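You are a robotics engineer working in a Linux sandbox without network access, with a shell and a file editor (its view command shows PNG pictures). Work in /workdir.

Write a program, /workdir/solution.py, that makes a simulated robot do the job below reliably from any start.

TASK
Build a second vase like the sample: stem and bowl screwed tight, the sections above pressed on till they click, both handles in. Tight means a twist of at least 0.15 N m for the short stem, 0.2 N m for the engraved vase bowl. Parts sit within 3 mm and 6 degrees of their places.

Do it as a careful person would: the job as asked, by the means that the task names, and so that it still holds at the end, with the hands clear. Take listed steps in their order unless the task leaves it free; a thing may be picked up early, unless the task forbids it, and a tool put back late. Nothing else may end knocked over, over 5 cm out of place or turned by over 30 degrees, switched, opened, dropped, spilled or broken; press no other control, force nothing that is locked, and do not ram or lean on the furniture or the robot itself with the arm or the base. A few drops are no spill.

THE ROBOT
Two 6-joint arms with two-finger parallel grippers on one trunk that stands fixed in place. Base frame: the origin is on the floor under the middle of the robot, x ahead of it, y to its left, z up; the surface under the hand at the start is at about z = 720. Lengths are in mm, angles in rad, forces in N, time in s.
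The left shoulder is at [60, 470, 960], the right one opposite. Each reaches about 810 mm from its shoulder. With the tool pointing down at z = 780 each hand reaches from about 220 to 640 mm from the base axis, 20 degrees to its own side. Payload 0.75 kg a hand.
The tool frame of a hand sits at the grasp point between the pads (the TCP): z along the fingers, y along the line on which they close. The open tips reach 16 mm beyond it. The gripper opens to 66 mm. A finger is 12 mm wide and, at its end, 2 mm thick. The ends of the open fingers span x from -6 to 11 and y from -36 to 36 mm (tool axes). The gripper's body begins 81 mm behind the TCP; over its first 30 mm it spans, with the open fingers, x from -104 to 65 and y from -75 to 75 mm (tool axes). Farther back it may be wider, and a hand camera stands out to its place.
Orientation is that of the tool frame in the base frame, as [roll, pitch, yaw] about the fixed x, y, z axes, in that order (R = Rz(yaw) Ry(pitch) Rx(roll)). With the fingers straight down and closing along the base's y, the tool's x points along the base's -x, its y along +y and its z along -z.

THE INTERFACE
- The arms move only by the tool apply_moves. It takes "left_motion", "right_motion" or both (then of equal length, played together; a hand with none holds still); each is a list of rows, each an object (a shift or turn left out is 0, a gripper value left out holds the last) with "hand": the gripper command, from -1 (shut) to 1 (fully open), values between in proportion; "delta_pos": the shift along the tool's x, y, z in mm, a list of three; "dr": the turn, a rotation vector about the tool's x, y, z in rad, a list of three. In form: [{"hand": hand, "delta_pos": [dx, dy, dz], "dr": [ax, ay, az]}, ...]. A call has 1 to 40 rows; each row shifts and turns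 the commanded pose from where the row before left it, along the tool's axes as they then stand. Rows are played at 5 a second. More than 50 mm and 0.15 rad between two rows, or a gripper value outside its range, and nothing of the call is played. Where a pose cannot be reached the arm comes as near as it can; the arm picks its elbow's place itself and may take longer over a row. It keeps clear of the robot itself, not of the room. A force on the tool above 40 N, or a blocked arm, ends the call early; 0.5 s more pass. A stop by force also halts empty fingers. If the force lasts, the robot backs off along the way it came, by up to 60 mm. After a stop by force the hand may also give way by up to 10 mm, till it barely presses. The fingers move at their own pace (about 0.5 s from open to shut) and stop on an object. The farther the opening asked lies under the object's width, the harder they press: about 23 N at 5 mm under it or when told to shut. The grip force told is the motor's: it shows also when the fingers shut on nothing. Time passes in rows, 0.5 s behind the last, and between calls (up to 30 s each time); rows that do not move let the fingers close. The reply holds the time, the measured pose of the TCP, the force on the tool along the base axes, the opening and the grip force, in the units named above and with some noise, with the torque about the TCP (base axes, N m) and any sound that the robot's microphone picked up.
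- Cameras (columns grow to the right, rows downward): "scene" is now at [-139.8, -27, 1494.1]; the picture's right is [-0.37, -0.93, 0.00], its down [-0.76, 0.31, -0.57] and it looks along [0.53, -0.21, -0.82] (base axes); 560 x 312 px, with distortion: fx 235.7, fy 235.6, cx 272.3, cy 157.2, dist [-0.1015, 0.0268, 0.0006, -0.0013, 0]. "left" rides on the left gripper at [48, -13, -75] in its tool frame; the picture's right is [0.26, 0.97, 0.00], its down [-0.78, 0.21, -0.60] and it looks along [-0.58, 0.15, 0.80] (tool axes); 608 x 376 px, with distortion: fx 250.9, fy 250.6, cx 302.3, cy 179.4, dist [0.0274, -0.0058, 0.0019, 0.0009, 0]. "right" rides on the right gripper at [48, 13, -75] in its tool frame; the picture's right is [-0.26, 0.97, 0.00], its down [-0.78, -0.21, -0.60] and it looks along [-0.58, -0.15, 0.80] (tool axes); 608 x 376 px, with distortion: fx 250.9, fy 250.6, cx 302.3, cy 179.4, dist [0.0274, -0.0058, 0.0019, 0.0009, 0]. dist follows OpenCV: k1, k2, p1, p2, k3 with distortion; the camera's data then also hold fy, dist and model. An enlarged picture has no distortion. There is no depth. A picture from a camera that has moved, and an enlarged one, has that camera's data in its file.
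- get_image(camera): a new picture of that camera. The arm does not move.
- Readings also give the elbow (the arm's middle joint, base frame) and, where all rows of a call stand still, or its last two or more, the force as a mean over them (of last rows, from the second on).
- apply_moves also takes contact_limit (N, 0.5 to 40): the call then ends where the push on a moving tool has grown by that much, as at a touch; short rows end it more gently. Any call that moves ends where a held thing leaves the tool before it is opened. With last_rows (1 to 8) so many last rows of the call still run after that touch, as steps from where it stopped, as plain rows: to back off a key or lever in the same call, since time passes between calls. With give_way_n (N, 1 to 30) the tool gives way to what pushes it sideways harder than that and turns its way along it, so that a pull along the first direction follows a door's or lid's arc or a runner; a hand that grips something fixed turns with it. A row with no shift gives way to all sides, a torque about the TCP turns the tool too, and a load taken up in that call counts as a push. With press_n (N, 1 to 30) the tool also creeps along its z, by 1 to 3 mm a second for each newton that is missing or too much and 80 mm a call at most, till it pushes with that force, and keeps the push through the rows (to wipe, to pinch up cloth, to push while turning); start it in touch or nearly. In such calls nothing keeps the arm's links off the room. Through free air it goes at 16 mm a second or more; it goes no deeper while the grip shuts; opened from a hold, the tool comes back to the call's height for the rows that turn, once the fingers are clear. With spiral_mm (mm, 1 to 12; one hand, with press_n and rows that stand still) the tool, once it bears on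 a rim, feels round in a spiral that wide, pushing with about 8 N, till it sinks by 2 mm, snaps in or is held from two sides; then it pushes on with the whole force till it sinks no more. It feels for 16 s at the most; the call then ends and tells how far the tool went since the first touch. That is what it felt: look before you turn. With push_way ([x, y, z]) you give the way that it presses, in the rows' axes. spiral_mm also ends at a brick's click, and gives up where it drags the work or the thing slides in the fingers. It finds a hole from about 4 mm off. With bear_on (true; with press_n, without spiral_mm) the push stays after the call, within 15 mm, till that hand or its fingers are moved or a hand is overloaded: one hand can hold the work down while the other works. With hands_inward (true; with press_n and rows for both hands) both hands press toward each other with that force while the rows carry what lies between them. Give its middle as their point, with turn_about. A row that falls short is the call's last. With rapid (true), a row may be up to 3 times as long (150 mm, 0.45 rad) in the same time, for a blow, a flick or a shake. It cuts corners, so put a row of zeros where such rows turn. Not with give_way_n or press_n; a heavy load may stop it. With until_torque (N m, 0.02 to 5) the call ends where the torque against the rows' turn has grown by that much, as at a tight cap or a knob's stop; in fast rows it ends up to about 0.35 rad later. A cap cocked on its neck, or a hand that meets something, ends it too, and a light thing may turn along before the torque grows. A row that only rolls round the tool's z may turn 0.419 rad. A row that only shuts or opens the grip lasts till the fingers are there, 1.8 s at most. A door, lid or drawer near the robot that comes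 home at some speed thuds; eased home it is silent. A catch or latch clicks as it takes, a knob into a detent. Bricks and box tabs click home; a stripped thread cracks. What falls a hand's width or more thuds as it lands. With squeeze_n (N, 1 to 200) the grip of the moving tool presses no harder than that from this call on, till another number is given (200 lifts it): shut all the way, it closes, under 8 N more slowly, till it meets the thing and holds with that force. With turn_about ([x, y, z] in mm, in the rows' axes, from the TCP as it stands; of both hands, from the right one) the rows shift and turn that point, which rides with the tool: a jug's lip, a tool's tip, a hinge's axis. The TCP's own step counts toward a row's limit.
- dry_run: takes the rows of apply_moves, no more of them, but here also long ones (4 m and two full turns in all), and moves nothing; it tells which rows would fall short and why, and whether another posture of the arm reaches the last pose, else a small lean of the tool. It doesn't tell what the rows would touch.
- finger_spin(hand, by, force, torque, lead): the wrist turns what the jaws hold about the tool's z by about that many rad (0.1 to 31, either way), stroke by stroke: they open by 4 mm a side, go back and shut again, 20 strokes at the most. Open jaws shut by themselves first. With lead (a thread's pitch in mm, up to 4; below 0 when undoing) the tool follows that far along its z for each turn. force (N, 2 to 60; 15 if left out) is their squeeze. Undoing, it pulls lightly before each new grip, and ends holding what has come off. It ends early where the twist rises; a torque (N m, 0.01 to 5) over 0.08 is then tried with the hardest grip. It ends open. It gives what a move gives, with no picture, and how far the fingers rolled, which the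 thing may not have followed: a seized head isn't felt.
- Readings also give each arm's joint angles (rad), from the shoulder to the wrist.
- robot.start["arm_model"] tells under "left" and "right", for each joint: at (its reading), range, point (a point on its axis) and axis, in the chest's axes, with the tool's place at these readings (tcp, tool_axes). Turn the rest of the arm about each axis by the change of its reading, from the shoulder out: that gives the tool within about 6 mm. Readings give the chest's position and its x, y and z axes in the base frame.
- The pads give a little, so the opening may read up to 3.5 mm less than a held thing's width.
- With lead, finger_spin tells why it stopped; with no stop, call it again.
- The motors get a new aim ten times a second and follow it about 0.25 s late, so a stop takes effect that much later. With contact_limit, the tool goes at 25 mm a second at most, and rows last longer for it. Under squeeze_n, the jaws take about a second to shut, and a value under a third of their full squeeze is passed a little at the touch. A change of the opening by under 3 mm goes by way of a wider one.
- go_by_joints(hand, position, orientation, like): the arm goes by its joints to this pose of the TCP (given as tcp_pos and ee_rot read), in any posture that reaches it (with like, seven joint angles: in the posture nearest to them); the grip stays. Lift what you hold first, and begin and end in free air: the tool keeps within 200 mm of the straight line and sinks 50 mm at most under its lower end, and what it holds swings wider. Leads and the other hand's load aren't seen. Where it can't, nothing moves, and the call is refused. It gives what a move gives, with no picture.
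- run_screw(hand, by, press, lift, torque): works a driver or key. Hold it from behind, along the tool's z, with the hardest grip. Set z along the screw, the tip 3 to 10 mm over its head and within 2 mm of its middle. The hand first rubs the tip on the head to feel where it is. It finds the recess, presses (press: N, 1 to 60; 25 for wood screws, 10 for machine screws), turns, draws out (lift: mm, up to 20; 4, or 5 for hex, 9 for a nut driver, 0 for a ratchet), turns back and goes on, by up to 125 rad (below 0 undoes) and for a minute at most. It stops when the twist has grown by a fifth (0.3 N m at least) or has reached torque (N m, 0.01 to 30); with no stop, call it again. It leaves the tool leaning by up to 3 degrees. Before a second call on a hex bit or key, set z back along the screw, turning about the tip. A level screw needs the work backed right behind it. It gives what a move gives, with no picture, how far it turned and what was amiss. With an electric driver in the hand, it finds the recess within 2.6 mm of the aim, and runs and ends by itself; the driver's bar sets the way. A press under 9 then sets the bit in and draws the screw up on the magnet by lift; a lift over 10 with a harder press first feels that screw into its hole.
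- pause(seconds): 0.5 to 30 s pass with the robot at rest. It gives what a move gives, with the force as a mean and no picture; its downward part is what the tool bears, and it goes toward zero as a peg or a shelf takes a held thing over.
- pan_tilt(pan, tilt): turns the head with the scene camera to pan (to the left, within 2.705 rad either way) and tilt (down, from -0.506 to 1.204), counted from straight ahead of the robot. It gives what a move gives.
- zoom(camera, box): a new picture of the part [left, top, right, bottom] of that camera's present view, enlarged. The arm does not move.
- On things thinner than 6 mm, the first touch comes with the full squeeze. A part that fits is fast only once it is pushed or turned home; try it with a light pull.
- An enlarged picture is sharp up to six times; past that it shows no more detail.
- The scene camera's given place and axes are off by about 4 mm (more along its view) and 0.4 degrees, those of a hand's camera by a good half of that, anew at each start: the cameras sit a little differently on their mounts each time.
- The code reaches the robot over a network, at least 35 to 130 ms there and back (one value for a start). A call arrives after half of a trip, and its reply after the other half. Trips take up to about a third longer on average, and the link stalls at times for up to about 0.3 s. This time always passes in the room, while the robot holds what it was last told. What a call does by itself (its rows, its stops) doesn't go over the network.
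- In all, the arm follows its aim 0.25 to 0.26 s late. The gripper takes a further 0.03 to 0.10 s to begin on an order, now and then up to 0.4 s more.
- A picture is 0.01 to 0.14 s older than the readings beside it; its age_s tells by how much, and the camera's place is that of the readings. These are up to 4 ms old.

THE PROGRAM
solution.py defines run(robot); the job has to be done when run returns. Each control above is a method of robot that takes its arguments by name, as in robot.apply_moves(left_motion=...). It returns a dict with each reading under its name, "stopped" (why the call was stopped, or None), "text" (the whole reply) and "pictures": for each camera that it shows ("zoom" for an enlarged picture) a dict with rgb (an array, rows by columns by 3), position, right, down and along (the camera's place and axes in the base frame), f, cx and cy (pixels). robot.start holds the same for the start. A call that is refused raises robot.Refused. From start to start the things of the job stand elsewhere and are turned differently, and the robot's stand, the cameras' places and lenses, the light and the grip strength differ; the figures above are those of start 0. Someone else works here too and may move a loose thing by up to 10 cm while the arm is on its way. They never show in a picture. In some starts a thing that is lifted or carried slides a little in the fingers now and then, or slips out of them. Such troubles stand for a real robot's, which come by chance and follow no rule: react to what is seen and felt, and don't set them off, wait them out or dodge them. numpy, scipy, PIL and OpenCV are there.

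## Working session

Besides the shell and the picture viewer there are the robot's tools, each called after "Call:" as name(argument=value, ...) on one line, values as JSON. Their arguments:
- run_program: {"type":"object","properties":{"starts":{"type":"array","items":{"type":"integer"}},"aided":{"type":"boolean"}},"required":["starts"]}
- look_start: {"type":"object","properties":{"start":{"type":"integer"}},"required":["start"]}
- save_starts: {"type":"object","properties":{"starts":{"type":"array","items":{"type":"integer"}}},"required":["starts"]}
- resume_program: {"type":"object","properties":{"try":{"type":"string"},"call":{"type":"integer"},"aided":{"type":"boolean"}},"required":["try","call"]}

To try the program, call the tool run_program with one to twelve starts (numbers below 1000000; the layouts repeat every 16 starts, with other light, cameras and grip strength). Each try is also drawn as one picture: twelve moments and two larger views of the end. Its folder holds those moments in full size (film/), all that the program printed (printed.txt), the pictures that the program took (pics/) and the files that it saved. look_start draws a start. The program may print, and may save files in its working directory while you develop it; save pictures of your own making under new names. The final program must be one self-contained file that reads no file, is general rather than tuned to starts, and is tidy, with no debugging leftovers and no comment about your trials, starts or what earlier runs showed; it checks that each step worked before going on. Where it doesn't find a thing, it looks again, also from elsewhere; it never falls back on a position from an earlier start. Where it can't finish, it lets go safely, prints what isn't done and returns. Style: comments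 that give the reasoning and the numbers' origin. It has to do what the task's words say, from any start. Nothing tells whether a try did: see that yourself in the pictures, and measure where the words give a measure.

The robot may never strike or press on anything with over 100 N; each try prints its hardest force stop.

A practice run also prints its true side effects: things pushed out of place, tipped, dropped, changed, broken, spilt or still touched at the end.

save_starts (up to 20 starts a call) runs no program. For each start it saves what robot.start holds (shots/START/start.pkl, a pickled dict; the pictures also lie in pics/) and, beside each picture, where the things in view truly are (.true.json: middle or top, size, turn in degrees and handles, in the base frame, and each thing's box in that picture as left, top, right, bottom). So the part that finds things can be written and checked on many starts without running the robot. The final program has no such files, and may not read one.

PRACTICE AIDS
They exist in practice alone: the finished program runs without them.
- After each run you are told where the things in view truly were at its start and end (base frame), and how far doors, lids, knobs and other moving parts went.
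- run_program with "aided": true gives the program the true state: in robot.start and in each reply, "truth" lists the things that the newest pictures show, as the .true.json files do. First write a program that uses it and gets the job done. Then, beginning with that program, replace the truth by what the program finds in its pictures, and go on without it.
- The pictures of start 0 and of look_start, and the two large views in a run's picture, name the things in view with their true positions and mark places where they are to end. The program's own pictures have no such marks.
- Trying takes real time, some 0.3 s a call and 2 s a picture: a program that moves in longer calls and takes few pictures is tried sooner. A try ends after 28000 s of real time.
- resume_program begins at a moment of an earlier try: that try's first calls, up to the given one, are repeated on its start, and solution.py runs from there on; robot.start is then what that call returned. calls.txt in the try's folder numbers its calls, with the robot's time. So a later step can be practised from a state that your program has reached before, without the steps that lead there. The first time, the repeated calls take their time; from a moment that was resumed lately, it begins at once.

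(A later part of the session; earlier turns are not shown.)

```bash
cd /workdir; cat src/h_job.py
```

```text
# ---------------------------------------------------------------- the job

# A thread: its pitch, how far above the seat it catches, the fingertips' height on the part (just over a ledge that
# takes the push) and their gap there, the twist asked, and the push for the last stroke. Only the foot's friction on
# the table holds against the twist, with about 0.016 N m for each newton of push.
Thread = collections.namedtuple('Thread', 'pitch catch tips gap twist push')
THREADS = {'stem': Thread(1.25, 3.9, 23.0, 23.0, 0.15, 19), 'bowl': Thread(1.5, 4.6, 51.2, 52.0, 0.2, 26)}
STROKE = 5.4        # rad; the wrist rolls 3.05 either way


class Job(Planner):
    """The steps of the job. Each can be begun again after a trouble."""

    def __init__(self, robot):
        super().__init__(robot)
        self.site = None            # where the vase is to be built
        self.block_home = None      # where the handles' block stood, if it had to be moved

    # -- taking things and standing them down

    def holder(self, name):
        return next((arm for arm in self.arms.values() if name in self.things and arm.held is self.things[name]), None)

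    def seize(self, name, grasp, source, place=np.eye(4)):
        """Looks at a thing from just above, and brings the open fingers down round it, or round its piece at a place."""
        arm, thing = grasp.arm, self.things[source]
        if arm.held is not None:
            raise Trouble(f'the {arm.hand} hand is not free')
        poses = approach(name, thing.pose @ place, grasp.tool)
        self.go(arm, poses[2], poses[:2], opening=grasp.grip.opening)
        middle = apply(thing.pose @ place, UP * PARTS[name].height / 2)
        if not self.confirm(source, [self.look(arm.hand, middle, PARTS[name].bound + 14)]):
            raise Trouble(f'the {source} is not where it was')
        grip, over, _ = approach(name, thing.pose @ place, grasp.tool)
        if arm.settle(over, (PAD, 0, TIP), 1.0) > 2.5:
            raise Trouble(f'the hand does not come to rest over the {name}')
        arm.lower(arm.tool[2, 3] - grip[2, 3], 10, steer=0.2)

    def take(self, name, grasp):
        self.seize(name, grasp, name)
        self.vacated += self.things[name].posts()
        grasp.arm.close_on(self.things[name], grasp.grip.gap)
        grasp.arm.rise(18)

    def regard(self, arm):
        """Finds anew how the load sits in the fingers: it may have slid, or swung about the line between the pads."""
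        thing, fits = arm.held, [(0.45, arm.held.pose)]     # right fits match by over 0.65, wrong ones by about 0.4
        view = self.look(arm.hand, thing.middle, thing.shape.bound + 14)
        for angle in (0, 0.2, -0.2, 0.4, -0.4, 0.65, -0.65, 0.9, -0.9):
            guess = Thing(thing.pieces, twist(np.r_[0, 0, 0, arm.tool[:3, 1] * angle], apply(arm.tool, [PAD, 0, 10])) @ thing.pose)
            match, motion = track(view, guess.bodies(), guess.middle, 6)
            fits.append((match - 0.05 * abs(angle), motion @ guess.pose))
            if match > 0.65:
                break
        arm.carry(max(fits, key=lambda pair: pair[0])[1])

    def release(self, arm):
        """Takes the load off the joints, opens the fingers and draws them back."""
        arm.press(0)
        arm.let_go(arm.gap + 20)
        arm.back_off()

    def put(self, name, goals):
        """Stands what a hand holds on the table, at the easiest of the goals."""
        arm, thing = self.holder(name), self.things[name]
        cost, goal = self.best_goal(name, arm, inverse(arm.hold), goals)
        if cost == math.inf:
            raise Trouble(f'there is no place for the {name}')
        T = goal @ inverse(arm.hold)
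        self.go(arm, shifted(T, UP * 45), [T])
        self.regard(arm)
        arm.glide(shifted(goal @ inverse(arm.hold), UP * 3), 6)
        arm.touch_down()
        self.release(arm)
        thing.stand(TABLE)

    def move(self, name, goals):
        """Moves a thing to one of the goals. False if neither arm can."""
        self.retrieve(name)
        if self.holder(name) is None:
            grasp = self.plan(name, self.grasps(name, self.things[name].pose, self.posts(name)), goals)
            if grasp.arm is None:
                return False
            self.take(name, grasp)
        self.put(name, goals)
        return True

    def set_aside(self, name, reserved=()):
        if name == 'block' and self.block_home is None:
            self.block_home = self.things[name].pose
        return self.move(name, self.resting_places(name, reserved))

    def make_room(self, name):
        """If no hand gets at a part, sets aside the neighbour that is in the way."""
        if self.holder(name) is not None or self.easiest(name, self.posts(name)) < math.inf:
            return
        place = self.things[name].place
        loose = [other for other in ORDER[1:] + ['block'] if other in self.things and other != name and not self.things[other].fallen]
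        for other in sorted(loose, key=lambda other: norm(self.things[other].place - place))[:3]:
            if self.easiest(name, self.posts(name, other)) < math.inf and self.set_aside(other, [(*place[:2], 75, TABLE + 50)]):
                return
        raise Trouble(f'no hand gets at the {name}')

    def disagreement(self, taker, error, reach):
        """The motion that takes the other hand's idea of a pose to the taker's; `error` is a guess, good to `reach` mm.

        The taker's camera shows the other hand and its load, but hardly how far away they are. That is told by
        where the other camera sees the taker's fingers.
        """
        giver = taker.other
        seen = Thing(giver.held.pieces + [(fingers(giver.gap), inverse(giver.hold))], error @ giver.held.pose)
        ahead = self.look(taker.hand, seen.middle, seen.shape.bound + 14 + reach)
        match, motion = track(ahead, seen.bodies(), seen.middle, reach)
        if match < 0.4:
            raise Trouble(f'the {taker.hand} camera does not show the other hand')
        back, fits = self.look(giver.hand, apply(inverse(motion @ error), taker.tool[:3, 3]), 50 + reach), []
        for depth in range(-reach, reach + 1, 5):
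            guess = shifted(motion @ error, depth * unit(seen.middle - ahead.eye))
            mover, view = Mover(seen.middle, 3, 0.03), copy.copy(back)
            view.pose = guess @ back.pose
            bodies = Thing(seen.pieces, guess @ giver.held.pose).bodies(mover) + [Body(fingers(taker.gap), taker.tool)]
            counts = fit([(ahead, None), (view, mover)], bodies, (3, 2, 1.4, 1))
            fits.append((share(counts) - 0.001 * abs(depth), mover.motion @ guess))
        return max(fits, key=lambda pair: pair[0])[1]

    def hand_over(self, name):
        """Passes a part that one hand holds from the side or the bottom to the other hand, which takes it from its top."""
        giver, grip = self.holder(name), GRIPS[name]
        taker, thing = giver.other, giver.held
        self.regard(giver)
        cost, T, tool = self.meeting(name, giver, giver.hold, giver.gap, *self.onward(name, taker))
        if cost == math.inf:
            raise Trouble(f'the hands cannot meet at the {name}')
        self.park(taker)
        self.go(giver, T)
        self.regard(giver)
        if not taker.travel(taker.reach(thing.pose @ tool @ frame([0, 0, -75])), self.posts(), opening=grip.opening):
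            raise Trouble(f'the {taker.hand} arm finds no way')
        error = np.eye(4)
        for reach, back in ((20, 35), (10, 12), (5, 0)):
            error = self.disagreement(taker, error, reach)
            for _ in range(3):      # friction leaves the hand a millimetre or two off each time
                if norm((error @ thing.pose @ tool @ frame([0, 0, -back]) - taker.tool)[:3, 3]) > 1.5 + back / 6:
                    taker.glide(error @ thing.pose @ tool @ frame([0, 0, -back]), 4)
        thing.pose = error @ thing.pose
        taker.close_on(Thing(thing.pieces, thing.pose), grip.gap)
        self.things[name] = taker.held
        giver.let_go(giver.gap + 20)
        giver.back_off(70)
        self.park(giver)
        self.regard(taker)

    def retrieve(self, name):
        """If a part has fallen over, gets it into a hand in such a way that it can be stood up."""
        if self.holder(name) is None and self.things[name].fallen:
            self.make_room(name)
            self.take(name, self.pickup(name))
        if self.holder(name) is not None and self.holder(name).askew:
            self.hand_over(name)

    def prepare(self):
        """Brings the foot to the building site, and sets aside what the growing vase would hide from the hands."""
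        self.site = self.choose_site()
        for name in ORDER[1:]:
            if self.on_site(name, self.site):
                self.make_room(name)
                self.set_aside(name, self.tower(self.site, 'mouth'))
        if norm(self.site - self.vase.place) > 10:
            self.make_room('foot')
            if not self.move('foot', all_round(frame(self.site))):
                raise Trouble('the foot cannot be brought to its place')
        for count, name in enumerate(ORDER[2:], 2):
            posts, tower = self.posts(*ORDER[:count + 1]), self.tower(self.vase.place, name)
            if self.easiest(name, posts + tower) > self.easiest(name, posts) + 1.5:
                self.set_aside(name, tower)

    def fetch(self, name):
        """Takes a section so that it can be put on the vase; by way of a resting place if it would be awkward."""
        self.retrieve(name)
        arm = self.holder(name)
        if arm is not None:
            if self.best_goal(name, arm, inverse(arm.hold), self.seats(name))[0] < 2 * AWKWARD:
                return
            self.set_aside(name)
        for relay in (True, False):
            self.make_room(name)
            grasp = self.plan(name, self.grasps(name, self.things[name].pose, self.posts(name)), self.seats(name))
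            if grasp.cost < AWKWARD or not (relay and self.set_aside(name)):
                break
        if grasp.arm is None:
            raise Trouble(f'no hand can bring the {name}')
        self.take(name, grasp)

    # -- putting parts on the vase

    def observe(self, arm, joint, first=False):
        """Fits the vase and the part at a joint to pictures from the working hand and, from the side, the other one.

        The part is the hand's load, or else the top section. Both come out as the working hand sees them, so the
        error of its readings drops out. `joint` is a point on the vase. Returns the part's pose.
        """
        vase, P = self.vase, apply(self.vase.pose, joint)
        own, side = self.look(arm.hand, P + 12 * UP, 46), self.look(arm.other.hand, P + 15 * UP, 55)
        axis = apply(vase.pose, UP * joint[2])
        vase.pose = upright(vase.pose, axis)
        load = [] if arm.held is None else arm.held.bodies()
        hand, others = [Body(fingers(arm.gap), arm.tool)] + load, self.scenery('foot')
        side.pose = shifted(side.pose, -drift(side, hand if first else hand + vase.bodies(), hand + vase.bodies() + others, P, 14))
        for view, reach in ((side, 10), (own, 7), (side, 4)) * first:
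            vase.pose = shifted(vase.pose, drift(view, vase.bodies(), vase.bodies() + hand + others, P, reach))
        below = Mover(axis, 3 if first or not load else 0.7, (0.008, 0.008, 0.1 if first else 0.02))
        bodies = vase.bodies(below)
        part = load[0] if load else max(bodies, key=lambda body: body.pose[2, 3])
        part.mover = Mover(apply(arm.tool, [PAD, 0, 10]), 2, 0.04) if load else Mover(part.pose[:3, 3], 3, (0.01, 0.01, 0.1))
        scene = bodies + hand + others
        counts = fit([(own, None), (side, Mover(P, 3, 0.008))], scene, (3.5, 2.5, 1.5, 1, 0.7, 0.5))
        if min(share(counts[:len(bodies)]), share(counts[scene.index(part)])) < 0.5:
            raise Trouble('the pictures do not show the vase and its part where they should be')
        vase.pose = below.motion @ vase.pose
        if load:
            arm.carry(part.mover.motion @ part.pose)
        return part.mover.motion @ part.pose

    def come_over(self, arm, T, then, joint):
        """Takes the hand to the pose T near the vase, and the other one to where it sees a joint and is not in the way."""
        self.go(arm, T, then)
        if not self.watch(arm.other, apply(self.vase.pose, joint) + 15 * UP, arm.reach([T, *then])):
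            raise Trouble(f'the {arm.other.hand} camera gets no view of the vase')

    def insert(self, arm, goal, depth, rest, outward=0.0):
        """Lowers the hand's load to `rest` mm over its goal (a pose on the vase). It engages from `depth` mm up.

        outward: from how far beside the vase the load comes.
        """
        joint = goal[:3, 3] + UP * depth / 2

        def over(height, out=0.0):      # a handle leans outward as far as its socket lets it, away from the mouth
            return self.vase.pose @ goal @ frame([out, 0, height], rot([0, 0.03 * bool(outward), 0])) @ inverse(arm.hold)

        def error():
            return apply(inverse(self.vase.pose @ goal), arm.held.place)

        self.come_over(arm, over(depth + 22, outward), [over(depth + 12), over(0)], joint)
        self.regard(arm)
        arm.glide(over(depth + 12, 0.4 * outward), 6)
        self.observe(arm, joint, first=True)
        within = 0.45 if outward else 0.7       # a peg has 0.45 mm of play a side; chamfers lead a section in from 1.2 mm
        for _ in range(5):
            arm.settle(over(depth + 2.2), arm.hold[:3, 3], 0.8 * within)
            self.observe(arm, joint)
            if norm(error()[:2]) < within and error()[2] > depth + 0.3:
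                self.heard = ''
                return arm.lower(error()[2] - rest, 2.5)
        raise Trouble('the part does not come to rest over its place')

    def attach(self, arm, name, goal, highest):
        """Checks that the load has come down on its goal, and leaves it there as a piece of the vase."""
        try:
            self.observe(arm, goal[:3, 3])
        except Trouble:
            if 'snap' not in self.heard:
                raise
        found = inverse(self.vase.pose @ goal) @ arm.held.pose
        if found[2, 3] > highest or norm(swing(found[:3, 2], UP)) > 0.1:
            raise Trouble(f'the {name} stands {found[2, 3]:.1f} mm over its seat')
        turn = heading(found[:3, 0]) * (name != 'handle')
        self.vase.pieces.append((self.things.pop(name).shape, goal @ frame(UP * found[2, 3] * (name in THREADS), rot(UP * turn))))
        self.release(arm)

    def click(self, arm):
        """Presses the load down harder and harder. Sections snap in at 9 to 12 N; one step more closes the joint."""
        for force in range(6, 24, 3):
            clicked = 'snap' in self.heard
            arm.press(force)
            if clicked:
                return

    def add(self, name):
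        """Puts a section on the vase: the bead lies loose, threads are set on their first turn, the rest is clicked home."""
        if self.piece(name) is not None:
            return
        if name == 'bead' and self.holder(name) is None and norm(self.site - self.vase.place) > 25:
            self.prepare()      # someone has moved the foot
        self.fetch(name)
        arm = self.holder(name)
        goal = inverse(self.vase.pose) @ self.best_goal(name, arm, inverse(arm.hold), self.seats(name))[1]
        depth = max(place[2, 3] + shape.height for shape, place in self.vase.pieces) - SEATS[name]
        if name == 'bead' or name in THREADS:
            rest = THREADS[name].catch if name in THREADS else 0.0
            self.insert(arm, goal, depth, rest - 0.5)
            return self.attach(arm, name, goal, rest + 1.5)
        self.insert(arm, goal, depth, 1.5)
        self.click(arm)
        self.attach(arm, name, goal, 2.0 if 'snap' in self.heard else 0.4)

    def grip_top(self, name, tips, gap, roll, squeeze=FULL):
        """Grips the top section from above with the left hand, the wrist rolled to an angle. Returns its height over its seat."""
        arm, joint, pose = self.left, UP * SEATS[name], self.vase.pose @ self.piece(name)

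        def over(height, turn=roll):
            P = apply(pose, UP * (tips + height))
            towards = heading(P - arm.chain.shoulder)
            if name == 'mouth':     # the pads go between the petals; on their crests they slide off
                turn += wrap(towards - turn - heading(pose[:3, 0]) - math.pi / 8, math.pi / 4)
            return facing(P, towards, 0, turn) @ frame([-PAD, 0, -TIP])

        first = norm(arm.tool[:3, 3] - over(10)[:3, 3]) > 15
        if first:
            arm.let_go(gap + 20)
            self.come_over(arm, over(30), [over(0, roll * part) for part in (1, 0.5, 0, -0.5, -1)], joint)
            arm.glide(over(16))
        else:
            arm.roll(roll - rotvec(over(0, 0)[:3, :3].T @ arm.tool[:3, :3])[2])
        pose = self.observe(arm, joint, first)
        arm.settle(over(7), (PAD, 0, TIP), 0.8)
        arm.lower(arm.tool[2, 3] - over(0)[2, 3], 8)
        height = apply(inverse(self.vase.pose), pose[:3, 3])[2] - SEATS[name]
        self.vase.pose = shifted(self.vase.pose, pose[:3, 3] - apply(self.vase.pose, joint + UP * height))
        arm.close_on(self.vase, gap, squeeze)
        return height

    def leave_top(self, level):
        """Lets go of the vase, which stands on the table at a level, and lifts the fingers off the top section's grip."""
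        self.left.press(0)
        self.left.let_go(self.left.gap + 20)
        self.vase.stand(level)
        self.left.rise(10)

    def screw(self, name):
        """Screws a section down, stroke by stroke, till the wrist feels the twist that the task asks."""
        arm, thread, idle = self.left, THREADS[name], []
        for stroke in range(9):
            height = self.grip_top(name, thread.tips, thread.gap, -STROKE / 2)
            level, last, twists = self.vase.place[2], stroke >= 3, []        # both threads run for just over three turns
            # The wrist's own friction and the running thread show in the reading too.
            wanted = 1.15 * thread.twist + np.clip(np.median(idle or [0.1]), 0.06, 0.14)
            arm.press(thread.push + 3 * min(stroke - 3, 3) if last else 12, 4)
            count = 6 if last else 3
            while len(twists) < count and not (len(twists) > 1 and last and min(twists[-2:]) > wanted - 0.02
                                               and np.mean(twists[-2:]) > wanted):
                arm.orbit(STROKE / count, thread.pitch * STROKE / count / (2 * math.pi))
                twists.append(arm.torque[2])
            idle += twists * (not last)
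            tight = last and np.mean(twists[-2:]) > wanted
            self.leave_top(level)
            height = np.clip(height, 0, thread.catch) - thread.pitch * STROKE / (2 * math.pi)
            self.piece(name)[2, 3] = SEATS[name] + (0 if tight else max(height, 0))
            if tight and height < 1.0:
                return arm.rise(30)
        raise Trouble(f'the {name} does not get tight')

    def lug_error(self):
        """How far the vase is turned from where it is thought to be, by its lugs and handles as the right camera sees them."""
        vase, P = self.vase, apply(self.vase.pose, UP * (SEATS['shoulder'] + 35))
        view = self.look('right', P, 70)
        view.pose = shifted(view.pose, -drift(view, vase.bodies(), vase.bodies(), P, 12))
        fits = []
        for angle in np.arange(-15, 16) * 0.2:
            mover, bodies = Mover(P, 2, (0.01, 0.01, 0.1)), []
            for shape, place in vase.pieces:
                bodies.append(Body(shape, vase.pose @ frame(R=rot(UP * angle)) @ place, mover, shape.fold in (1, 2)))
            fits.append((share(fit([(view, None)], bodies, (3, 1.5, 1))) - 0.01 * abs(angle), angle + mover.x[5]))
        return max(fits)[1]

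    def turn_vase(self, angle):
        """Turns the vase by its mouth; clockwise, so that the foot's friction tightens the threads.

        The grip is light, so that the mouth can tilt in it: a firm one may lever a click joint open.
        """
        arm, grip = self.left, GRIPS['mouth']
        self.grip_top('mouth', grip.height - grip.depth, grip.gap, -angle / 2, squeeze=7)
        level, self.heard = self.vase.place[2], ''
        arm.orbit(angle)
        if 'pop' in self.heard:     # the top has turned alone: its petals are set right, and it is clicked home again
            arm.orbit(-wrap(self.lug_error(), math.pi / 4))
            arm.close_on(self.vase, grip.gap)
            self.click(arm)
        self.leave_top(level)
        arm.rise(20)
        self.vase.pose = self.vase.pose @ frame(R=rot(UP * self.lug_error()))

    def free_socket(self, arm):
        """The free socket that needs the least clockwise turn of the vase to face an arm, and that turn."""
        choices = []
        for socket in self.empty('foot'):
            angle = heading((self.vase.pose @ socket)[:3, 0]) - heading(arm.chain.shoulder - self.vase.place)
            choices.append((socket, (angle + 0.4) % (2 * math.pi) - 0.4))
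        return min(choices, key=lambda choice: choice[1])

    def add_handle(self, count):
        """Stands a handle in a free socket, which is first turned toward the arm that will bring it."""
        if sum(shape is HANDLE for shape, _ in self.vase.pieces) == count:
            return
        if self.holder('handle') is None:
            if 'handle' in self.things:
                self.make_room('handle')
            grasp = self.pickup('handle') if 'handle' in self.things else None
            for _ in range(3):
                socket, angle = self.free_socket(self.right if grasp is None else grasp.arm.other)
                if angle > 0.3:
                    self.turn_vase(min(angle, STROKE - 1))
            if grasp is None:
                self.fetch_handle([(0.0, self.vase.pose @ socket)])
            else:
                self.take('handle', grasp)
        self.retrieve('handle')
        arm = self.holder('handle')
        socket = self.free_socket(arm)[0]
        self.insert(arm, socket, PEG, 0.3, outward=45)
        self.attach(arm, 'handle', socket, 2.0)

    def fetch_handle(self, goals):
        """Takes the handle that is easiest to get at from the block, which is moved first if the hand has no room."""
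        for may_move in (True, False):
            block, choices = self.things['block'], []
            for piece in block.pieces[1:] if self.holder('block') is None else []:
                rest = Thing([other for other in block.pieces if other is not piece], block.pose)
                grasps = self.grasps('handle', block.pose @ piece[1], self.posts('block') + rest.posts())
                choices.append((self.plan('handle', grasps, goals), piece))
            grasp, piece = min(choices, key=lambda choice: choice[0].cost, default=(NO_GRASP, None))
            if grasp.arm is not None:
                return self.draw_handle(grasp, piece)
            if not (may_move and self.set_aside('block')):
                break
        raise Trouble('the hand gets at no handle')

    def draw_handle(self, grasp, piece):
        """Draws a handle out of the block, and checks that the light block does not hang on its peg.

        A peg that leans toward the block's near end locks in its hole under the block's weight. One that leans
        toward the block's middle frees itself as the near end lifts, so the hand leans it that way.
        """
        arm, block, side = grasp.arm, self.things['block'], np.sign(piece[1][0, 3])

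        def leaning(angle):
            return piece[1] @ frame(R=rot([side * angle, 0, 0]))

        self.seize('handle', grasp, 'block', leaning(0.04))
        arm.close_on(Thing([(HANDLE, np.eye(4))], block.pose @ leaning(0.04)), grasp.grip.gap)
        pieces = block.pieces
        block.pieces, self.things['handle'] = [other for other in pieces if other is not piece], arm.held
        for angle in (0.09, 0.13, 0.04):
            arm.rise(PEG + 9, 3)
            view, others = self.look(arm.hand, block.middle, BLOCK.bound + 14), self.scenery('block') + arm.held.bodies(drawn=False)
            stays, hangs = (pin_down([view], Thing(block.pieces, shifted(block.pose, UP * height)), others) for height in (0, PEG + 9))
            if stays > max(hangs, 0.15):
                return
            # Set down again with more lean, the block stands on its far edge, 78 mm from the peg.
            arm.glide(shifted(block.pose @ leaning(angle) @ inverse(arm.hold), UP * 78 * max(angle - 0.07, 0)), 3)
        self.release(arm)
        block.pieces = pieces
        del self.things['handle']
        raise Trouble('the block comes up with the handle')

    def return_block(self):
        home = self.block_home
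        if home is not None:
            goals = [(math.hypot(x, y) / 5, shifted(home, [x, y, 0])) for x in range(-16, 17, 8) for y in range(-16, 17, 8)]
            if not self.move('block', goals):
                raise Trouble('the block cannot be put back')
            self.block_home = None

    def inspect(self):
        """With the hands clear, checks from the head that every piece of the vase shows in its place."""
        for arm in self.arms.values():
            self.park(arm)
        vase = self.vase
        view = self.look('scene', vase.place + UP * 145, 150)
        if not self.confirm('foot', [view]):
            raise Trouble('the vase is not where it was built')

    # -- troubles

    def withdraw(self, arm):
        """Lifts a load off what it is at. A handle at the vase would meet the mouth, so it goes outward once its peg is free."""
        out = (arm.held.place - self.vase.place) * [1, 1, 0] if 'foot' in self.things else None
        if arm.held.shape is HANDLE and out is not None and norm(out) < 65:
            arm.rise(max(TABLE + SEATS['shoulder'] + LUG[2] + 8 - arm.held.place[2], 1))
            arm.retreat((75 - norm(out)) * unit(out))
        else:
            arm.rise(22)

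    def disengage(self):
        """Frees the hands from what they were at. Loads that do not stand on the table stay in the fingers."""
        for arm in sorted(self.arms.values(), key=lambda arm: arm.held is not None):
            thing = arm.held
            standing = thing is not None and not arm.askew and thing.place[2] < TABLE + 6
            if standing or thing is None and arm.shut:
                arm.let_go(arm.gap + 20)
            if standing:
                thing.stand(TABLE)
            with contextlib.suppress(Trouble):
                if arm.held is None and arm.clearance(arm.q, self.posts()) < 20:
                    arm.back_off()
                elif arm.held is not None and arm.room(arm.q, self.posts()) < 10:
                    self.withdraw(arm)

    def recover(self, keep):
        """Frees the hands and looks at the whole table again.

        keep: loads with which the step goes on without that look. Others are stood down; a handle cannot stand.
        """
        self.disengage()
        load = next((name for name in self.things if self.holder(name) is not None), None)
        if load is None or load not in (*keep, 'handle') and self.set_aside(load):
            self.review()

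    def persist(self, step, *arguments):
        """Does a step; after a trouble it looks again and tries anew, each time a little differently."""
        for attempt in range(9):
            self.whim = 0.25 * max(attempt - 1, 0)
            try:
                if attempt:
                    self.recover(keep=arguments if attempt % 3 else ())
                return step(*arguments)
            except (Trouble, self.robot.Refused) as trouble:
                print(f'Trouble: {trouble}')
        raise Trouble('it fails again and again')

    def lay_down(self, name):
        """Lowers a load onto the nearest free spot of the table, just as it is held, and lets go."""
        if self.holder(name) is not None:
            thing, R = self.things[name], self.things[name].pose[:3, :3]
            self.put(name, [(norm(P - thing.place) / 100, frame(P - UP * thing.shape.lowest(R), R))
                            for P in self.free_places(name, 22, self.posts(name))])

    def give_up(self):
        """Puts down what the hands still hold and takes them out of the way."""
        for action, *arguments in [(self.disengage,), *((self.lay_down, name) for name in self.things),
                                   *((self.park, arm) for arm in self.arms.values())]:
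            with contextlib.suppress(Trouble, self.robot.Refused):
                action(*arguments)

    def steps(self):
        steps = [('find the kit', self.survey), ('prepare the site', self.prepare)]
        for name in ORDER[1:]:
            steps += [(f'put on the {name}', self.add, name)] + [(f'screw the {name} tight', self.screw, name)] * (name in THREADS)
        return steps + [('put in the first handle', self.add_handle, 1), ('put in the second handle', self.add_handle, 2),
                        ('put the block back', self.return_block), ('check the vase', self.inspect)]


def run(robot):
    job = Job(robot)
    steps = job.steps()
    for k, (_, *step) in enumerate(steps):
        try:
            job.persist(*step)
        except Trouble:
            job.give_up()
            print('Not done: ' + '; '.join(what for what, *_ in steps[k:]))
            return
    print('The vase is built.')
```

```bash
cd /workdir; cat src/g_plan.py; cat src/c_parts.py
```

```text
# ---------------------------------------------------------------- choosing grasps and places

# Where the pads meet each part: height on the part, distance behind the fingertips, the gap they then
# read and the opening to come with. They hold the widest ring, the foot by its stud, a handle by its top.
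Grip = collections.namedtuple('Grip', 'height depth gap opening')
GRIPS = {'foot': Grip(32, 6, 7.0, 36), 'bead': Grip(5.5, 2, 35.3, 56), 'stem': Grip(15, 4.5, 26.7, 50),
         'bowl': Grip(45, 5, 56.6, OPEN), 'band': Grip(8, 4, 58.0, OPEN), 'shoulder': Grip(7, 3.5, 57.4, OPEN),
         'collar': Grip(7.5, 3.5, 30.7, 52), 'neck': Grip(14, 4, 22.9, 46), 'knop': Grip(12, 5, 28.8, 52),
         'mouth': Grip(44, 7, 52.1, OPEN), 'handle': Grip(77.5, 6.5, 7.3, 32), 'block': Grip(16, 6, 49.0, OPEN)}
# A fallen part is held at the same ring, or else by its base, below the lugs, by the tube, by the bow; with less room to spare.
FALLEN_GRIPS = {name: grip._replace(depth=3.5, opening=min(grip.gap + 18, OPEN)) for name, grip in (
    GRIPS | {'bowl': Grip(3.5, 0, 24.8, 0), 'shoulder': Grip(3, 0, 57.4, 0), 'mouth': Grip(8, 0, 19.5, 0)}).items()}
Grasp = collections.namedtuple('Grasp', 'cost arm grip tool balls')     # tool: its pose in the part's frame
NO_GRASP = Grasp(math.inf, None, None, None, None)
AWKWARD = 2.5       # the cost from which another way is looked for


def pinch(name, towards, lean):
    """The tool's pose in a part's frame when the middles of the pads meet it. The fingers close level."""
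    grip = GRIPS[name]
    return facing([6 if name == 'handle' else 0, 0, grip.height], towards, lean) @ frame([-PAD, 0, grip.depth - TIP])


def holds(name):
    """The costs and the poses of all ways to hold a part from its top."""
    if name == 'handle':    # leaning so that the hand will clear the vase's mouth
        ways = [(cost, math.pi, lean) for cost, lean in ((1.2, 0.45), (0.3, 0.55), (0, 0.65), (0.5, 0.8))]
    else:
        free = {'shoulder': 0.55, 'block': 0.1}.get(name, math.pi)      # off the lugs; flat on the block's sides
        ways = [(2 * abs(lean) + 0.3 * (lean < 0), towards, lean) for towards in np.arange(36) * math.pi / 18
                if abs(wrap(towards, math.pi)) < free for lean in (0, 0.15, 0.3, 0.45, 0.6, 0.72, -0.2, -0.4, -0.6)]
    return np.array([way[0] for way in ways]), np.array([pinch(name, *way[1:]) for way in ways])


def fallen_holds(name, pose):
    """The same for a part that has fallen over: from above, with the fingers closing across its axis or the handle's bow."""
    grip, bow = FALLEN_GRIPS[name], HANDLE.solids[0]
    spines = zip(bow.path[5:50:7], bow.along[5:50:7]) if name == 'handle' else [(UP * grip.height, UP)]
    costs, tools = [], []
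    for P, along in spines:
        headings = heading(pose[:3, :3] @ along) + np.arange(0, 6, math.pi / 6 if pose[2, 2] < -0.95 else math.pi)
        for towards, lean, roll in itertools.product(headings, np.arange(-4, 5) * 0.2, (0, 0.2, -0.2, 0.4, -0.4)):
            T = frame(apply(pose, P), rot(roll * vec(math.cos(towards), math.sin(towards), 0))) @ facing([0, 0, 0], towards, lean)
            tool = inverse(pose) @ T @ frame([-PAD, 0, grip.depth - TIP])
            lowest = T[2, 3] + grip.depth * T[2, 2] - grip.opening / 2 * abs(T[2, 1])       # of the open fingertips
            if tool[2, 2] > -0.35 and (roll == 0 or lowest > TABLE + 1.5 and pose[2, 2] > -0.95):
                costs.append(2 * abs(lean) + 4 * abs(roll))
                tools.append(tool)
    return np.array(costs), np.array(tools)


def approach(name, pose, tools):
    """The tool's poses, on a new axis before the last two: at its grips on a part, over the part, and back for a look."""
    height = PARTS[name].height - GRIPS[name].height + GRIPS[name].depth + 5
    over = shifted(pose @ tools, UP * (height if (pose[..., 2, 2] > 0.9).all() else 40))
    return np.stack([pose @ tools, over, over @ frame([0, 0, -78 if name == 'block' else -32])], -3)


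def all_round(T, count=24, cost=0.0):
    return [(cost, T @ frame(R=rot(UP * 2 * math.pi * k / count))) for k in range(count)]


def crowding(room):
    """The cost of coming close to something. The balls are 3 to 8 mm bigger than the hand."""
    return np.where(room > 1, np.maximum(14 - room, 0) / 5, math.inf)


def strain(arm, gap, poses, posts):
    """The costs of series of tool poses (close to things, nearly stretched, wrist turned far), and their postures."""
    q = arm.postures(poses)
    able = np.isfinite(q).all((1, 2))
    costs = np.full(len(q), math.inf)
    if able.any():
        costs[able] = crowding(arm.room(q[able], posts, gap, low=True).min(1)) \
            + 3 * np.maximum(0.8 - q[able, :, 2].min(1), 0) + np.abs(q[able, 0]) @ vec(0, 0, 0, 0.5, 0, 0.15)
    return costs, q


class Planner(Cell):
    """Chooses the arm, the grasp and the place for each move."""

    def grasps(self, name, pose, posts):
        """The ways in which either arm can take a part at a pose, the easiest first. Only the right one draws handles."""
        fallen = pose[2, 2] < 0.9
        grip, (prices, tools) = (FALLEN_GRIPS[name], fallen_holds(name, pose)) if fallen else (GRIPS[name], holds(name))
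        found = []
        for arm in [self.right] if name == 'handle' and not fallen else self.arms.values():
            costs, q = strain(arm, grip.opening, approach(name, pose, tools), posts)
            costs += prices + self.whim * self.random.random(len(costs))
            able = costs < math.inf
            if able.any():
                found += [Grasp(cost, arm, grip, tool, balls)
                          for cost, tool, balls in zip(costs[able], tools[able], arm.balls(q[able], grip.opening))]
        return sorted(found, key=lambda grasp: grasp.cost)

    def best_goal(self, name, arm, tool, goals):
        """Of the goals (cost, pose of the part), the easiest one to reach with a grasp: its cost and pose."""
        if not goals:
            return math.inf, None
        tools = np.array([goal for _, goal in goals]) @ tool
        posts = self.posts(name, 'foot') if goals[0][1][2, 3] > TABLE + 10 else self.posts(name)
        costs, _ = strain(arm, GRIPS[name].opening, np.stack([tools, shifted(tools, UP * 45)], 1), posts)
        costs += [cost for cost, _ in goals] + self.whim * self.random.random(len(costs))
        return costs.min(), goals[costs.argmin()][1]

    def easiest(self, name, posts):
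        """The cost of the easiest grasp on a part, as it stands among some posts."""
        return min((grasp.cost for grasp in self.grasps(name, self.things[name].pose, posts)), default=math.inf)

    def plan(self, name, grasps, goals):
        """The easiest of the grasps that also reaches one of the goals, with the cost of both."""
        best, tried = NO_GRASP, collections.Counter()
        for grasp in grasps:
            kind = grasp.arm, round(grasp.tool[2, 0], 2)        # grasps of the same lean reach much the same goals
            tried[kind] += 1
            if grasp.cost < best.cost and tried[kind] <= 2:
                cost = grasp.cost + self.best_goal(name, grasp.arm, grasp.tool, goals)[0]
                best = grasp._replace(cost=cost) if cost < best.cost else best
        return best

    def onward(self, name, arm):
        """The ways to hold a part from its top, with what it would cost an arm to bring it to the vase or to a resting place."""
        prices, tools = holds(name)
        if name == 'handle':        # the vase is turned to suit the arm
            return prices + 2 * (arm is self.left), tools
        ends = [(2.0, self.resting_places(name))] + ([(0.0, self.seats(name))] if ORDER[len(self.vase.pieces)] == name else [])
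        leans = tools[:, 2, 0].round(2)
        for lean in set(leans):
            prices[leans == lean] += min(price + self.best_goal(name, arm, tools[leans == lean][0], goals)[0] for price, goals in ends)
        return prices, tools

    def meeting(self, name, giver, hold, gap, prices, tools):
        """The easiest way to pass a part in the air from a hand, which has it at the pose `hold`, to the other one.

        Returns the cost, the giver's pose, and the one of the tools (poses in the part's frame) that the taker comes to.
        """
        taker, opening, posts, count = giver.other, GRIPS[name].opening, self.posts(name), 5000
        # The fingers pass between each other, where their balls are 5 mm too big each.
        prices = prices + crowding(between_balls(placed(hand_balls(opening), tools), placed(hand_balls(gap), inverse(hold))) + 10)
        k = self.random.choice(np.argsort(prices)[:12], count)
        part = np.tile(np.eye(4), (count, 1, 1))
        part[:, :3, :3] = Rotation.from_quat(self.random.normal(size=(count, 4))).as_matrix()
        part[:, :3, 3] = self.random.uniform([300, -170, TABLE + 90], [560, 170, TABLE + 340], (count, 3))
        costs, postures = prices[k] + (part[:, 2, 3] - TABLE) / 200, []
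        for arm, T, width in ((giver, part @ inverse(hold), gap), (taker, part @ tools[k], opening)):
            q = arm.postures(np.stack([T, T @ frame([0, 0, -75])], 1), loosely=True)
            costs[np.isnan(q).any((1, 2))] = math.inf
            able = costs < math.inf
            if not able.any():
                return math.inf, None, None
            strained = np.maximum(np.c_[0.9 - q[able, :, 2], 0.8 - q[able, :, 4], np.abs(q[able, 0, 3:]) - [1.5, 1.8, 2.5]], 0)
            costs[able] += 3 * strained.sum(1) + crowding(arm.room(q[able], posts, width).min(1) - 25)
            postures.append(q[:, 0])
        first, second = (arm.balls(q[able]) for arm, q in zip((giver, taker), postures))
        forearms = np.minimum(between_balls(first[:, -5:], second), between_balls(first, second[:, -5:]))
        costs[able] += crowding(forearms - 25)
        best = costs.argmin()
        return costs[best], part[best] @ inverse(hold), tools[k[best]]

    def pickup(self, name):
        """The easiest grasp on a fallen part from which the other hand can take it over."""
        best, grasps = NO_GRASP, self.grasps(name, self.things[name].pose, self.posts(name))
        for arm in self.arms.values():
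            onward = self.onward(name, arm.other)
            for grasp in [grasp for grasp in grasps if grasp.arm is arm][:12]:
                if grasp.cost + onward[0].min() + 1 < best.cost:
                    cost = grasp.cost + self.meeting(name, arm, inverse(grasp.tool), grasp.grip.gap, *onward)[0]
                    best = grasp._replace(cost=cost) if cost < best.cost else best
        if best.arm is None:
            raise Trouble(f'no hand can pick up the fallen {name}')
        return best

    def seats(self, name):
        """The poses in which a section may sit on the vase, each with a cost."""
        seat = self.vase.pose @ frame(UP * SEATS[name])
        if name == 'shoulder':      # best with a lug toward the arm that brings the handles
            seat = seat @ frame(R=rot(UP * (heading(self.right.chain.shoulder - self.vase.place) - heading(seat[:3, 0]))))
            return [(2 * abs(wrap(k * math.pi / 12, math.pi)), T) for k, (_, T) in enumerate(all_round(seat))]
        if name == 'mouth':         # on the sample a petal points along the lugs
            return all_round(seat @ frame(R=self.piece('shoulder')[:3, :3]), 8)
        return all_round(seat)

    @staticmethod
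    def tower(site, name):
        """The posts of the vase when a section's turn comes. It wanders by a centimetre while it is screwed."""
        count = ORDER.index(name)
        posts = Thing(KIT['sample'][:count], frame(site)).posts()
        return [(x, y, radius + 10, top) for x, y, radius, top in posts]

    def free_places(self, name, room, posts):
        """Places for a thing with some mm of room to the posts; among the kit, where the table is known to be."""
        known = np.array([post for thing in self.things.values() for post in thing.posts()] + self.vacated)
        radius = PARTS[name].radius
        front, back = max((known[:, 0] - known[:, 2]).min() + radius + 15, PLATE_EDGE + 95), known[:, 0].max()
        right, left = known[:, 1].min() + radius, known[:, 1].max() + 60
        places = np.array([(x, y, TABLE) for x in np.arange(front, max(back, front + 1), 12) for y in np.arange(right, left, 12)])
        return places[distance(np.c_[places, np.full(len(places), radius)], posts) > room]

    def resting_places(self, name, reserved=()):
        """Poses on the table, with costs, from which a thing is easily taken: parts by the left hand, handles by the right.

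        reserved: posts that will be there later.
        """
        thing, posts = self.things[name], self.posts(name) + list(reserved)
        places = self.free_places(name, 22, posts)
        costs = np.linalg.norm(places - thing.place, axis=1) / 500
        if len(places) == 0:
            return []
        if name == 'block':
            poses = np.array([frame(P, thing.pose[:3, :3]) for P in places])
            for _, place in thing.pieces[1:]:
                tools = approach('handle', poses @ place, pinch('handle', math.pi, 0.6))
                costs += strain(self.right, GRIPS['handle'].opening, tools, posts)[0]
            return [(costs[k], poses[k]) for k in np.argsort(costs)[:60] if costs[k] < math.inf]
        poses = np.array([frame(P, rot(UP * heading(P - self.left.chain.shoulder))) for P in places])
        costs += np.min([2 * lean + strain(self.left, GRIPS[name].opening, approach(name, poses, pinch(name, 0, lean)), posts)[0]
                         for lean in (0, 0.3)], axis=0)
        # Both the easiest places and the easy ones nearest to the right arm, which may have to bring it.
        nearest = costs + np.linalg.norm(places - self.right.chain.shoulder, axis=1) / 40
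        chosen = set(np.argsort(costs)[:6]) | set(np.argsort(nearest)[:30:3])
        return [goal for k in chosen if costs[k] < math.inf for goal in all_round(poses[k], 12, costs[k])]

    def on_site(self, name, places):
        """Whether a loose part would have to make way for the foot at each of the places."""
        return np.linalg.norm((places - self.things[name].place)[..., :2], axis=-1) < SHAPES['foot'].radius + SHAPES[name].radius + 16

    def choose_site(self):
        """Where to build: in easy reach of both arms, and so that the growing vase stands in the way of few parts."""
        foot, places = self.vase, self.free_places('foot', 16, self.posts(*ORDER))
        places = np.vstack([foot.place, places])
        to_left, to_right = (np.linalg.norm((places - arm.chain.shoulder)[:, :2], axis=1) for arm in self.arms.values())
        # Beyond 490 mm the left hand can't stand upright over the mouth, beyond 675 the right can't bring a handle.
        costs = (np.maximum(to_left - 450, 0) + np.maximum(to_right - 630, 0) + 20 * np.maximum(to_left - 485, 0)
                 + 20 * np.maximum(to_right - 670, 0)) / 40 + self.whim * self.random.random(len(places))
        costs += np.maximum(PLATE_EDGE + 115 - places[:, 0], 0) / 25      # the vase wanders, and the table ends near the plate
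        costs[0] -= 1.0
        # The left hand has to swing all round while it screws.
        costs += crowding(distance(np.c_[places + UP * 165, 90 + 0 * costs], self.posts(*ORDER)) + 14) * 3
        order = np.argsort(costs)[:120]
        for count, name in enumerate(ORDER[1:], 1):
            grasps = self.grasps(name, self.things[name].pose, self.posts(*ORDER[:count + 1]))[:200:2]
            prices, balls = np.array([grasp.cost for grasp in grasps]), np.array([grasp.balls for grasp in grasps])
            for k in order:
                if self.on_site(name, places[k]):
                    costs[k] += 1.5 * AWKWARD
                elif grasps:
                    extra = np.min(prices + crowding(distance(balls, self.tower(places[k], name)).min((1, 2)))) - prices[0]
                    costs[k] += min(extra, AWKWARD)     # at worst the part is set aside first
        return places[order[np.argmin(costs[order])]]


# ---------------------------------------------------------------- the kit
# Profiles (radius, height in mm) were fitted to enlarged pictures of each part, to about 0.15 mm.
# The seat heights add up to the sample's 288 mm.

def turned(colour, seat, *profile, more=(), pillars=(), fold=0, faint=None):
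    profile = np.reshape(profile, (-1, 2))
    return Shape(colour, [Lathe(profile, faint), *more], [(0, 0, *profile.max(0)), *pillars], seat, fold)


def fluted_rim():
    angle = np.linspace(0, 2 * math.pi, 240, endpoint=False)
    radius = 26.6 + 2.2 * np.cos(8 * angle)
    points = np.c_[radius * np.cos(angle), radius * np.sin(angle), np.full(240, 44.4)]
    return Wire(points, np.roll(points, -1, axis=0) - np.roll(points, 1, axis=0), True)


LUG = vec(31, 0, 28)        # the mouth of a handle's socket on the shoulder
LUGS = [solid for x in (LUG[0], -LUG[0]) for solid in (box((x - 7, x + 7), (-6.6, 6.6), (12, 28)), square(x, 3.45, 28))]

SHAPES = {
    'foot': turned('brass', 22.0, 0, 0, 32.9, 0, 33.1, 4, 26.7, 8.4, 20.3, 13, 16.6, 16.2, 14.3, 18.6, 13, 22.05,
                   3.67, 22.05, 3.67, 42.3, 3.1, 43.1, 0, 43.1),
    'bead': turned('black', 10.0, 4.44, 0, 15.3, 0, 17.7, 1.55, 18.5, 5, 17.7, 8.45, 15.3, 10, 4.44, 10),
    'stem': turned('brass', 30.0, 4.9, 0, 11.9, 0, 11.9, 3, 9.4, 6, 10.15, 7.35, 13.55, 11.15, 14.3, 14.9, 13.5, 18.9,
                   10.15, 22.6, 9.4, 24, 11.9, 26.9, 11.9, 29.95, 4.74, 29.95, 4.74, 38.6, 3.9, 39.9, 0, 39.9, 0, 12, 4, 12),
    'bowl': turned('brass', 50.0, 5.3, 0, 12.95, 0, 12.85, 6.1, 14.1, 9.85, 17.3, 15.4, 21.4, 21.3, 25.1, 28.7, 27.85, 37.1,
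                   28.9, 42.3, 28.9, 50.1, 26.45, 50.1, 26.45, 55, 25.3, 56.1, 24.6, 56.1, 24.45, 50.7, 25, 45, 22.5, 29,
                   14.3, 20, 13, 14, 0, 14, 0, 10, 5, 10),
    'band': turned('copper', 16.0, 27.25, 0, 29.25, 0, 29.95, 1.6, 29.8, 3.8, 29.8, 12.3, 29.95, 14.2, 29.3, 16.05,
                   25.55, 16.05, 25.55, 21, 24.35, 22.05, 23.7, 22.05, 23.7, 15.1, 27.25, 12),
    'shoulder': turned('brass', 43.0, 26.5, 0, 29.15, 0, 29.15, 9, 28.6, 13.35, 25.45, 22.1, 20.7, 30.2, 15.75, 37.4, 14.05, 41.6,
                       13.6, 43.2, 10.55, 43.2, 10.55, 49, 9.6, 50.2, 8.75, 50.2, 8.7, 42.4, 12.8, 35.8, 23, 22, 26.5, 8,
                       more=LUGS, pillars=[(x, 0, 9.6, 28) for x in (LUG[0], -LUG[0])], fold=2),
    'collar': turned('copper', 14.0, 11.3, 0, 13.9, 0, 15.6, 2.1, 15.95, 3.5, 16, 10.3, 15.35, 11.7, 13.05, 14.05,
                     9.5, 14.05, 9.5, 20, 8.55, 21.05, 7.7, 21.05, 7.7, 13.2, 11.3, 11.9),
    'neck': turned('black', 36.0, 10.3, 0, 12.9, 0, 12.35, 11.7, 11.45, 18, 10.9, 25.9, 10.9, 35.9, 8.2, 35.9, 8.2, 41.5,
                   7.1, 42.85, 6.35, 42.85, 6.35, 34.8, 7.7, 31.6, 10.3, 7),
    'knop': turned('brass', 22.0, 8.95, 0, 11.35, 0, 13.95, 3.35, 15.6, 8.9, 15.75, 12.2, 14.95, 16.1, 13.45, 19.5, 10.55, 22,
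                   7.1, 22, 7.1, 27.6, 6.15, 28.9, 5.3, 28.9, 5.3, 21, 11, 16, 8.95, 7),
    'mouth': turned('brass', 45.0, 7.4, 0, 10.25, 0, 10.25, 11.1, 11.35, 19.1, 13.3, 26.9, 15.7, 32.55, 19.5, 38.5, 23, 44,
                    22, 44, 14.5, 33, 8.5, 18.2, 7.3, 7.1, more=[fluted_rim()], pillars=[(0, 0, 28.8, 45)], fold=8, faint=34),
}
ORDER = list(SHAPES)
SEATS = dict(zip(ORDER, np.cumsum([0] + [shape.seat for shape in SHAPES.values()])))    # each section's bottom on the vase

# A handle's frame is at the bottom of its square peg, with x toward its bow.
PEG = 12.0
HANDLE = Shape('brass', [Tube([0, 18.8, 2, 26, 9.1, 33.5, 16.5, 41.3, 18.4, 50.9, 18.8, 63.1, 12.5, 72.9, 5.2, 77.8, -3.4, 75.9,
                               -6.1, 69.2, -3.7, 63.9, 1.4, 62.1], 3.95),
                         box((-5.05, 5.05), (-5.05, 5.05), (PEG, 18.7)), box((-3, 3), (-3, 3), (0, PEG))],
               [(-2, 0, 9, 82), (7, 0, 9, 82), (15, 0, 9, 78)])
SOCKETS = [frame(R=rot(UP * turn)) @ frame(LUG - UP * PEG) for turn in (0, math.pi)]     # in the shoulder's frame
BLOCK = Shape('wood', [box((-50, 50), (-25, 25), (0, 24))], [(x, y, 18, 24) for x in (-37, -12, 12, 37) for y in (-12, 12)],
              fold=2)
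# Of the sample's sign only the sloping label is modelled.
SIGN = Shape('white', [Hull([(x, y, z + dz) for x, z in ((-15, 4), (12, 24)) for y in (-35, 35) for dz in (0, 0.3)])],
             [(0, y, 23, 27) for y in (-24, 0, 24)])
# The robot's own base plate, as far as it hides and overhangs the table (from dry runs and pictures).
PLATE_EDGE, PLATE_TOP = 186.0, 835.0
PLATE = Shape('grey', [box((-200, PLATE_EDGE), (-600, 600), (600, PLATE_TOP), drawn=False)])

# What is to be found on the table, as lists of pieces.
KIT = {'sample': [(SHAPES[name], frame(UP * SEATS[name])) for name in ORDER]
       + [(HANDLE, frame(UP * SEATS['shoulder']) @ socket) for socket in SOCKETS],
       'block': [(BLOCK, np.eye(4))] + [(HANDLE, frame([x, 0, 24 - PEG], rot(-UP * math.pi / 2))) for x in (-28, 28)],
       'sign': [(SIGN, np.eye(4))],
       **{name: [(shape, np.eye(4))] for name, shape in SHAPES.items()}}
PARTS = {**SHAPES, 'handle': HANDLE, 'block': BLOCK}


def resting(shape, tilt, roll):
    """The pose of a shape that is rolled about its axis, tilted (degrees) and laid on the origin."""
    R = rot([math.radians(tilt), 0, 0]) @ rot(UP * math.radians(roll))
    return frame([*(-R[:2, 2] * shape.height / 2), -shape.lowest(R)], R)


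# How a part can come to lie after a fall: the tilts that put its centre of mass over a broad face of its hull.
# A handle may also lean on its block.
RESTS = {PARTS[name]: [resting(PARTS[name], tilt, roll) for tilt in tilts for roll in (rolls if tilt % 180 else [0])]
         for name, tilts, rolls in (('stem', (0, 81, 99), [0]), ('bowl', (0, 67, 136, 180), [0]), ('band', (0, 90, 180), [0]),
                                    ('shoulder', (0, 119), [0, -25, 25]), ('collar', (0, 90, 125, 180), [0]),
                                    ('neck', (0, 93), [0]), ('knop', (0, 75, 100, 128), [0]),
                                    ('mouth', (0, 68, 180), [0, 22.5]), ('handle', (90, 55, 72, 108, 125), [0, 180]))}


def fingers(gap):
    """Both fingers in the tool frame, as fitted to pictures: a wedge at the tip, and a rough bound behind it."""
    tip = [(x, y, 16) for x in (-1.2, 8.7) for y in (-0.1, 1.5)]
    middle = [(x, y, -30) for x in (-18.2, 17.7) for y in (4.65, 22.2)]
    root = [(x, y, z) for x, z in ((-22, -62), (30, -55), (28, -40)) for y in (6, 28)]
    solids = []
    for side in (1, -1):
        place = lambda corners: (np.array(corners) + [0, gap / 2, 0]) * [1, side, 1]
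        solids += [Hull(place(tip + middle), above=-22), Hull(place(middle + root), drawn=False)]
    return Shape('black', solids)
```

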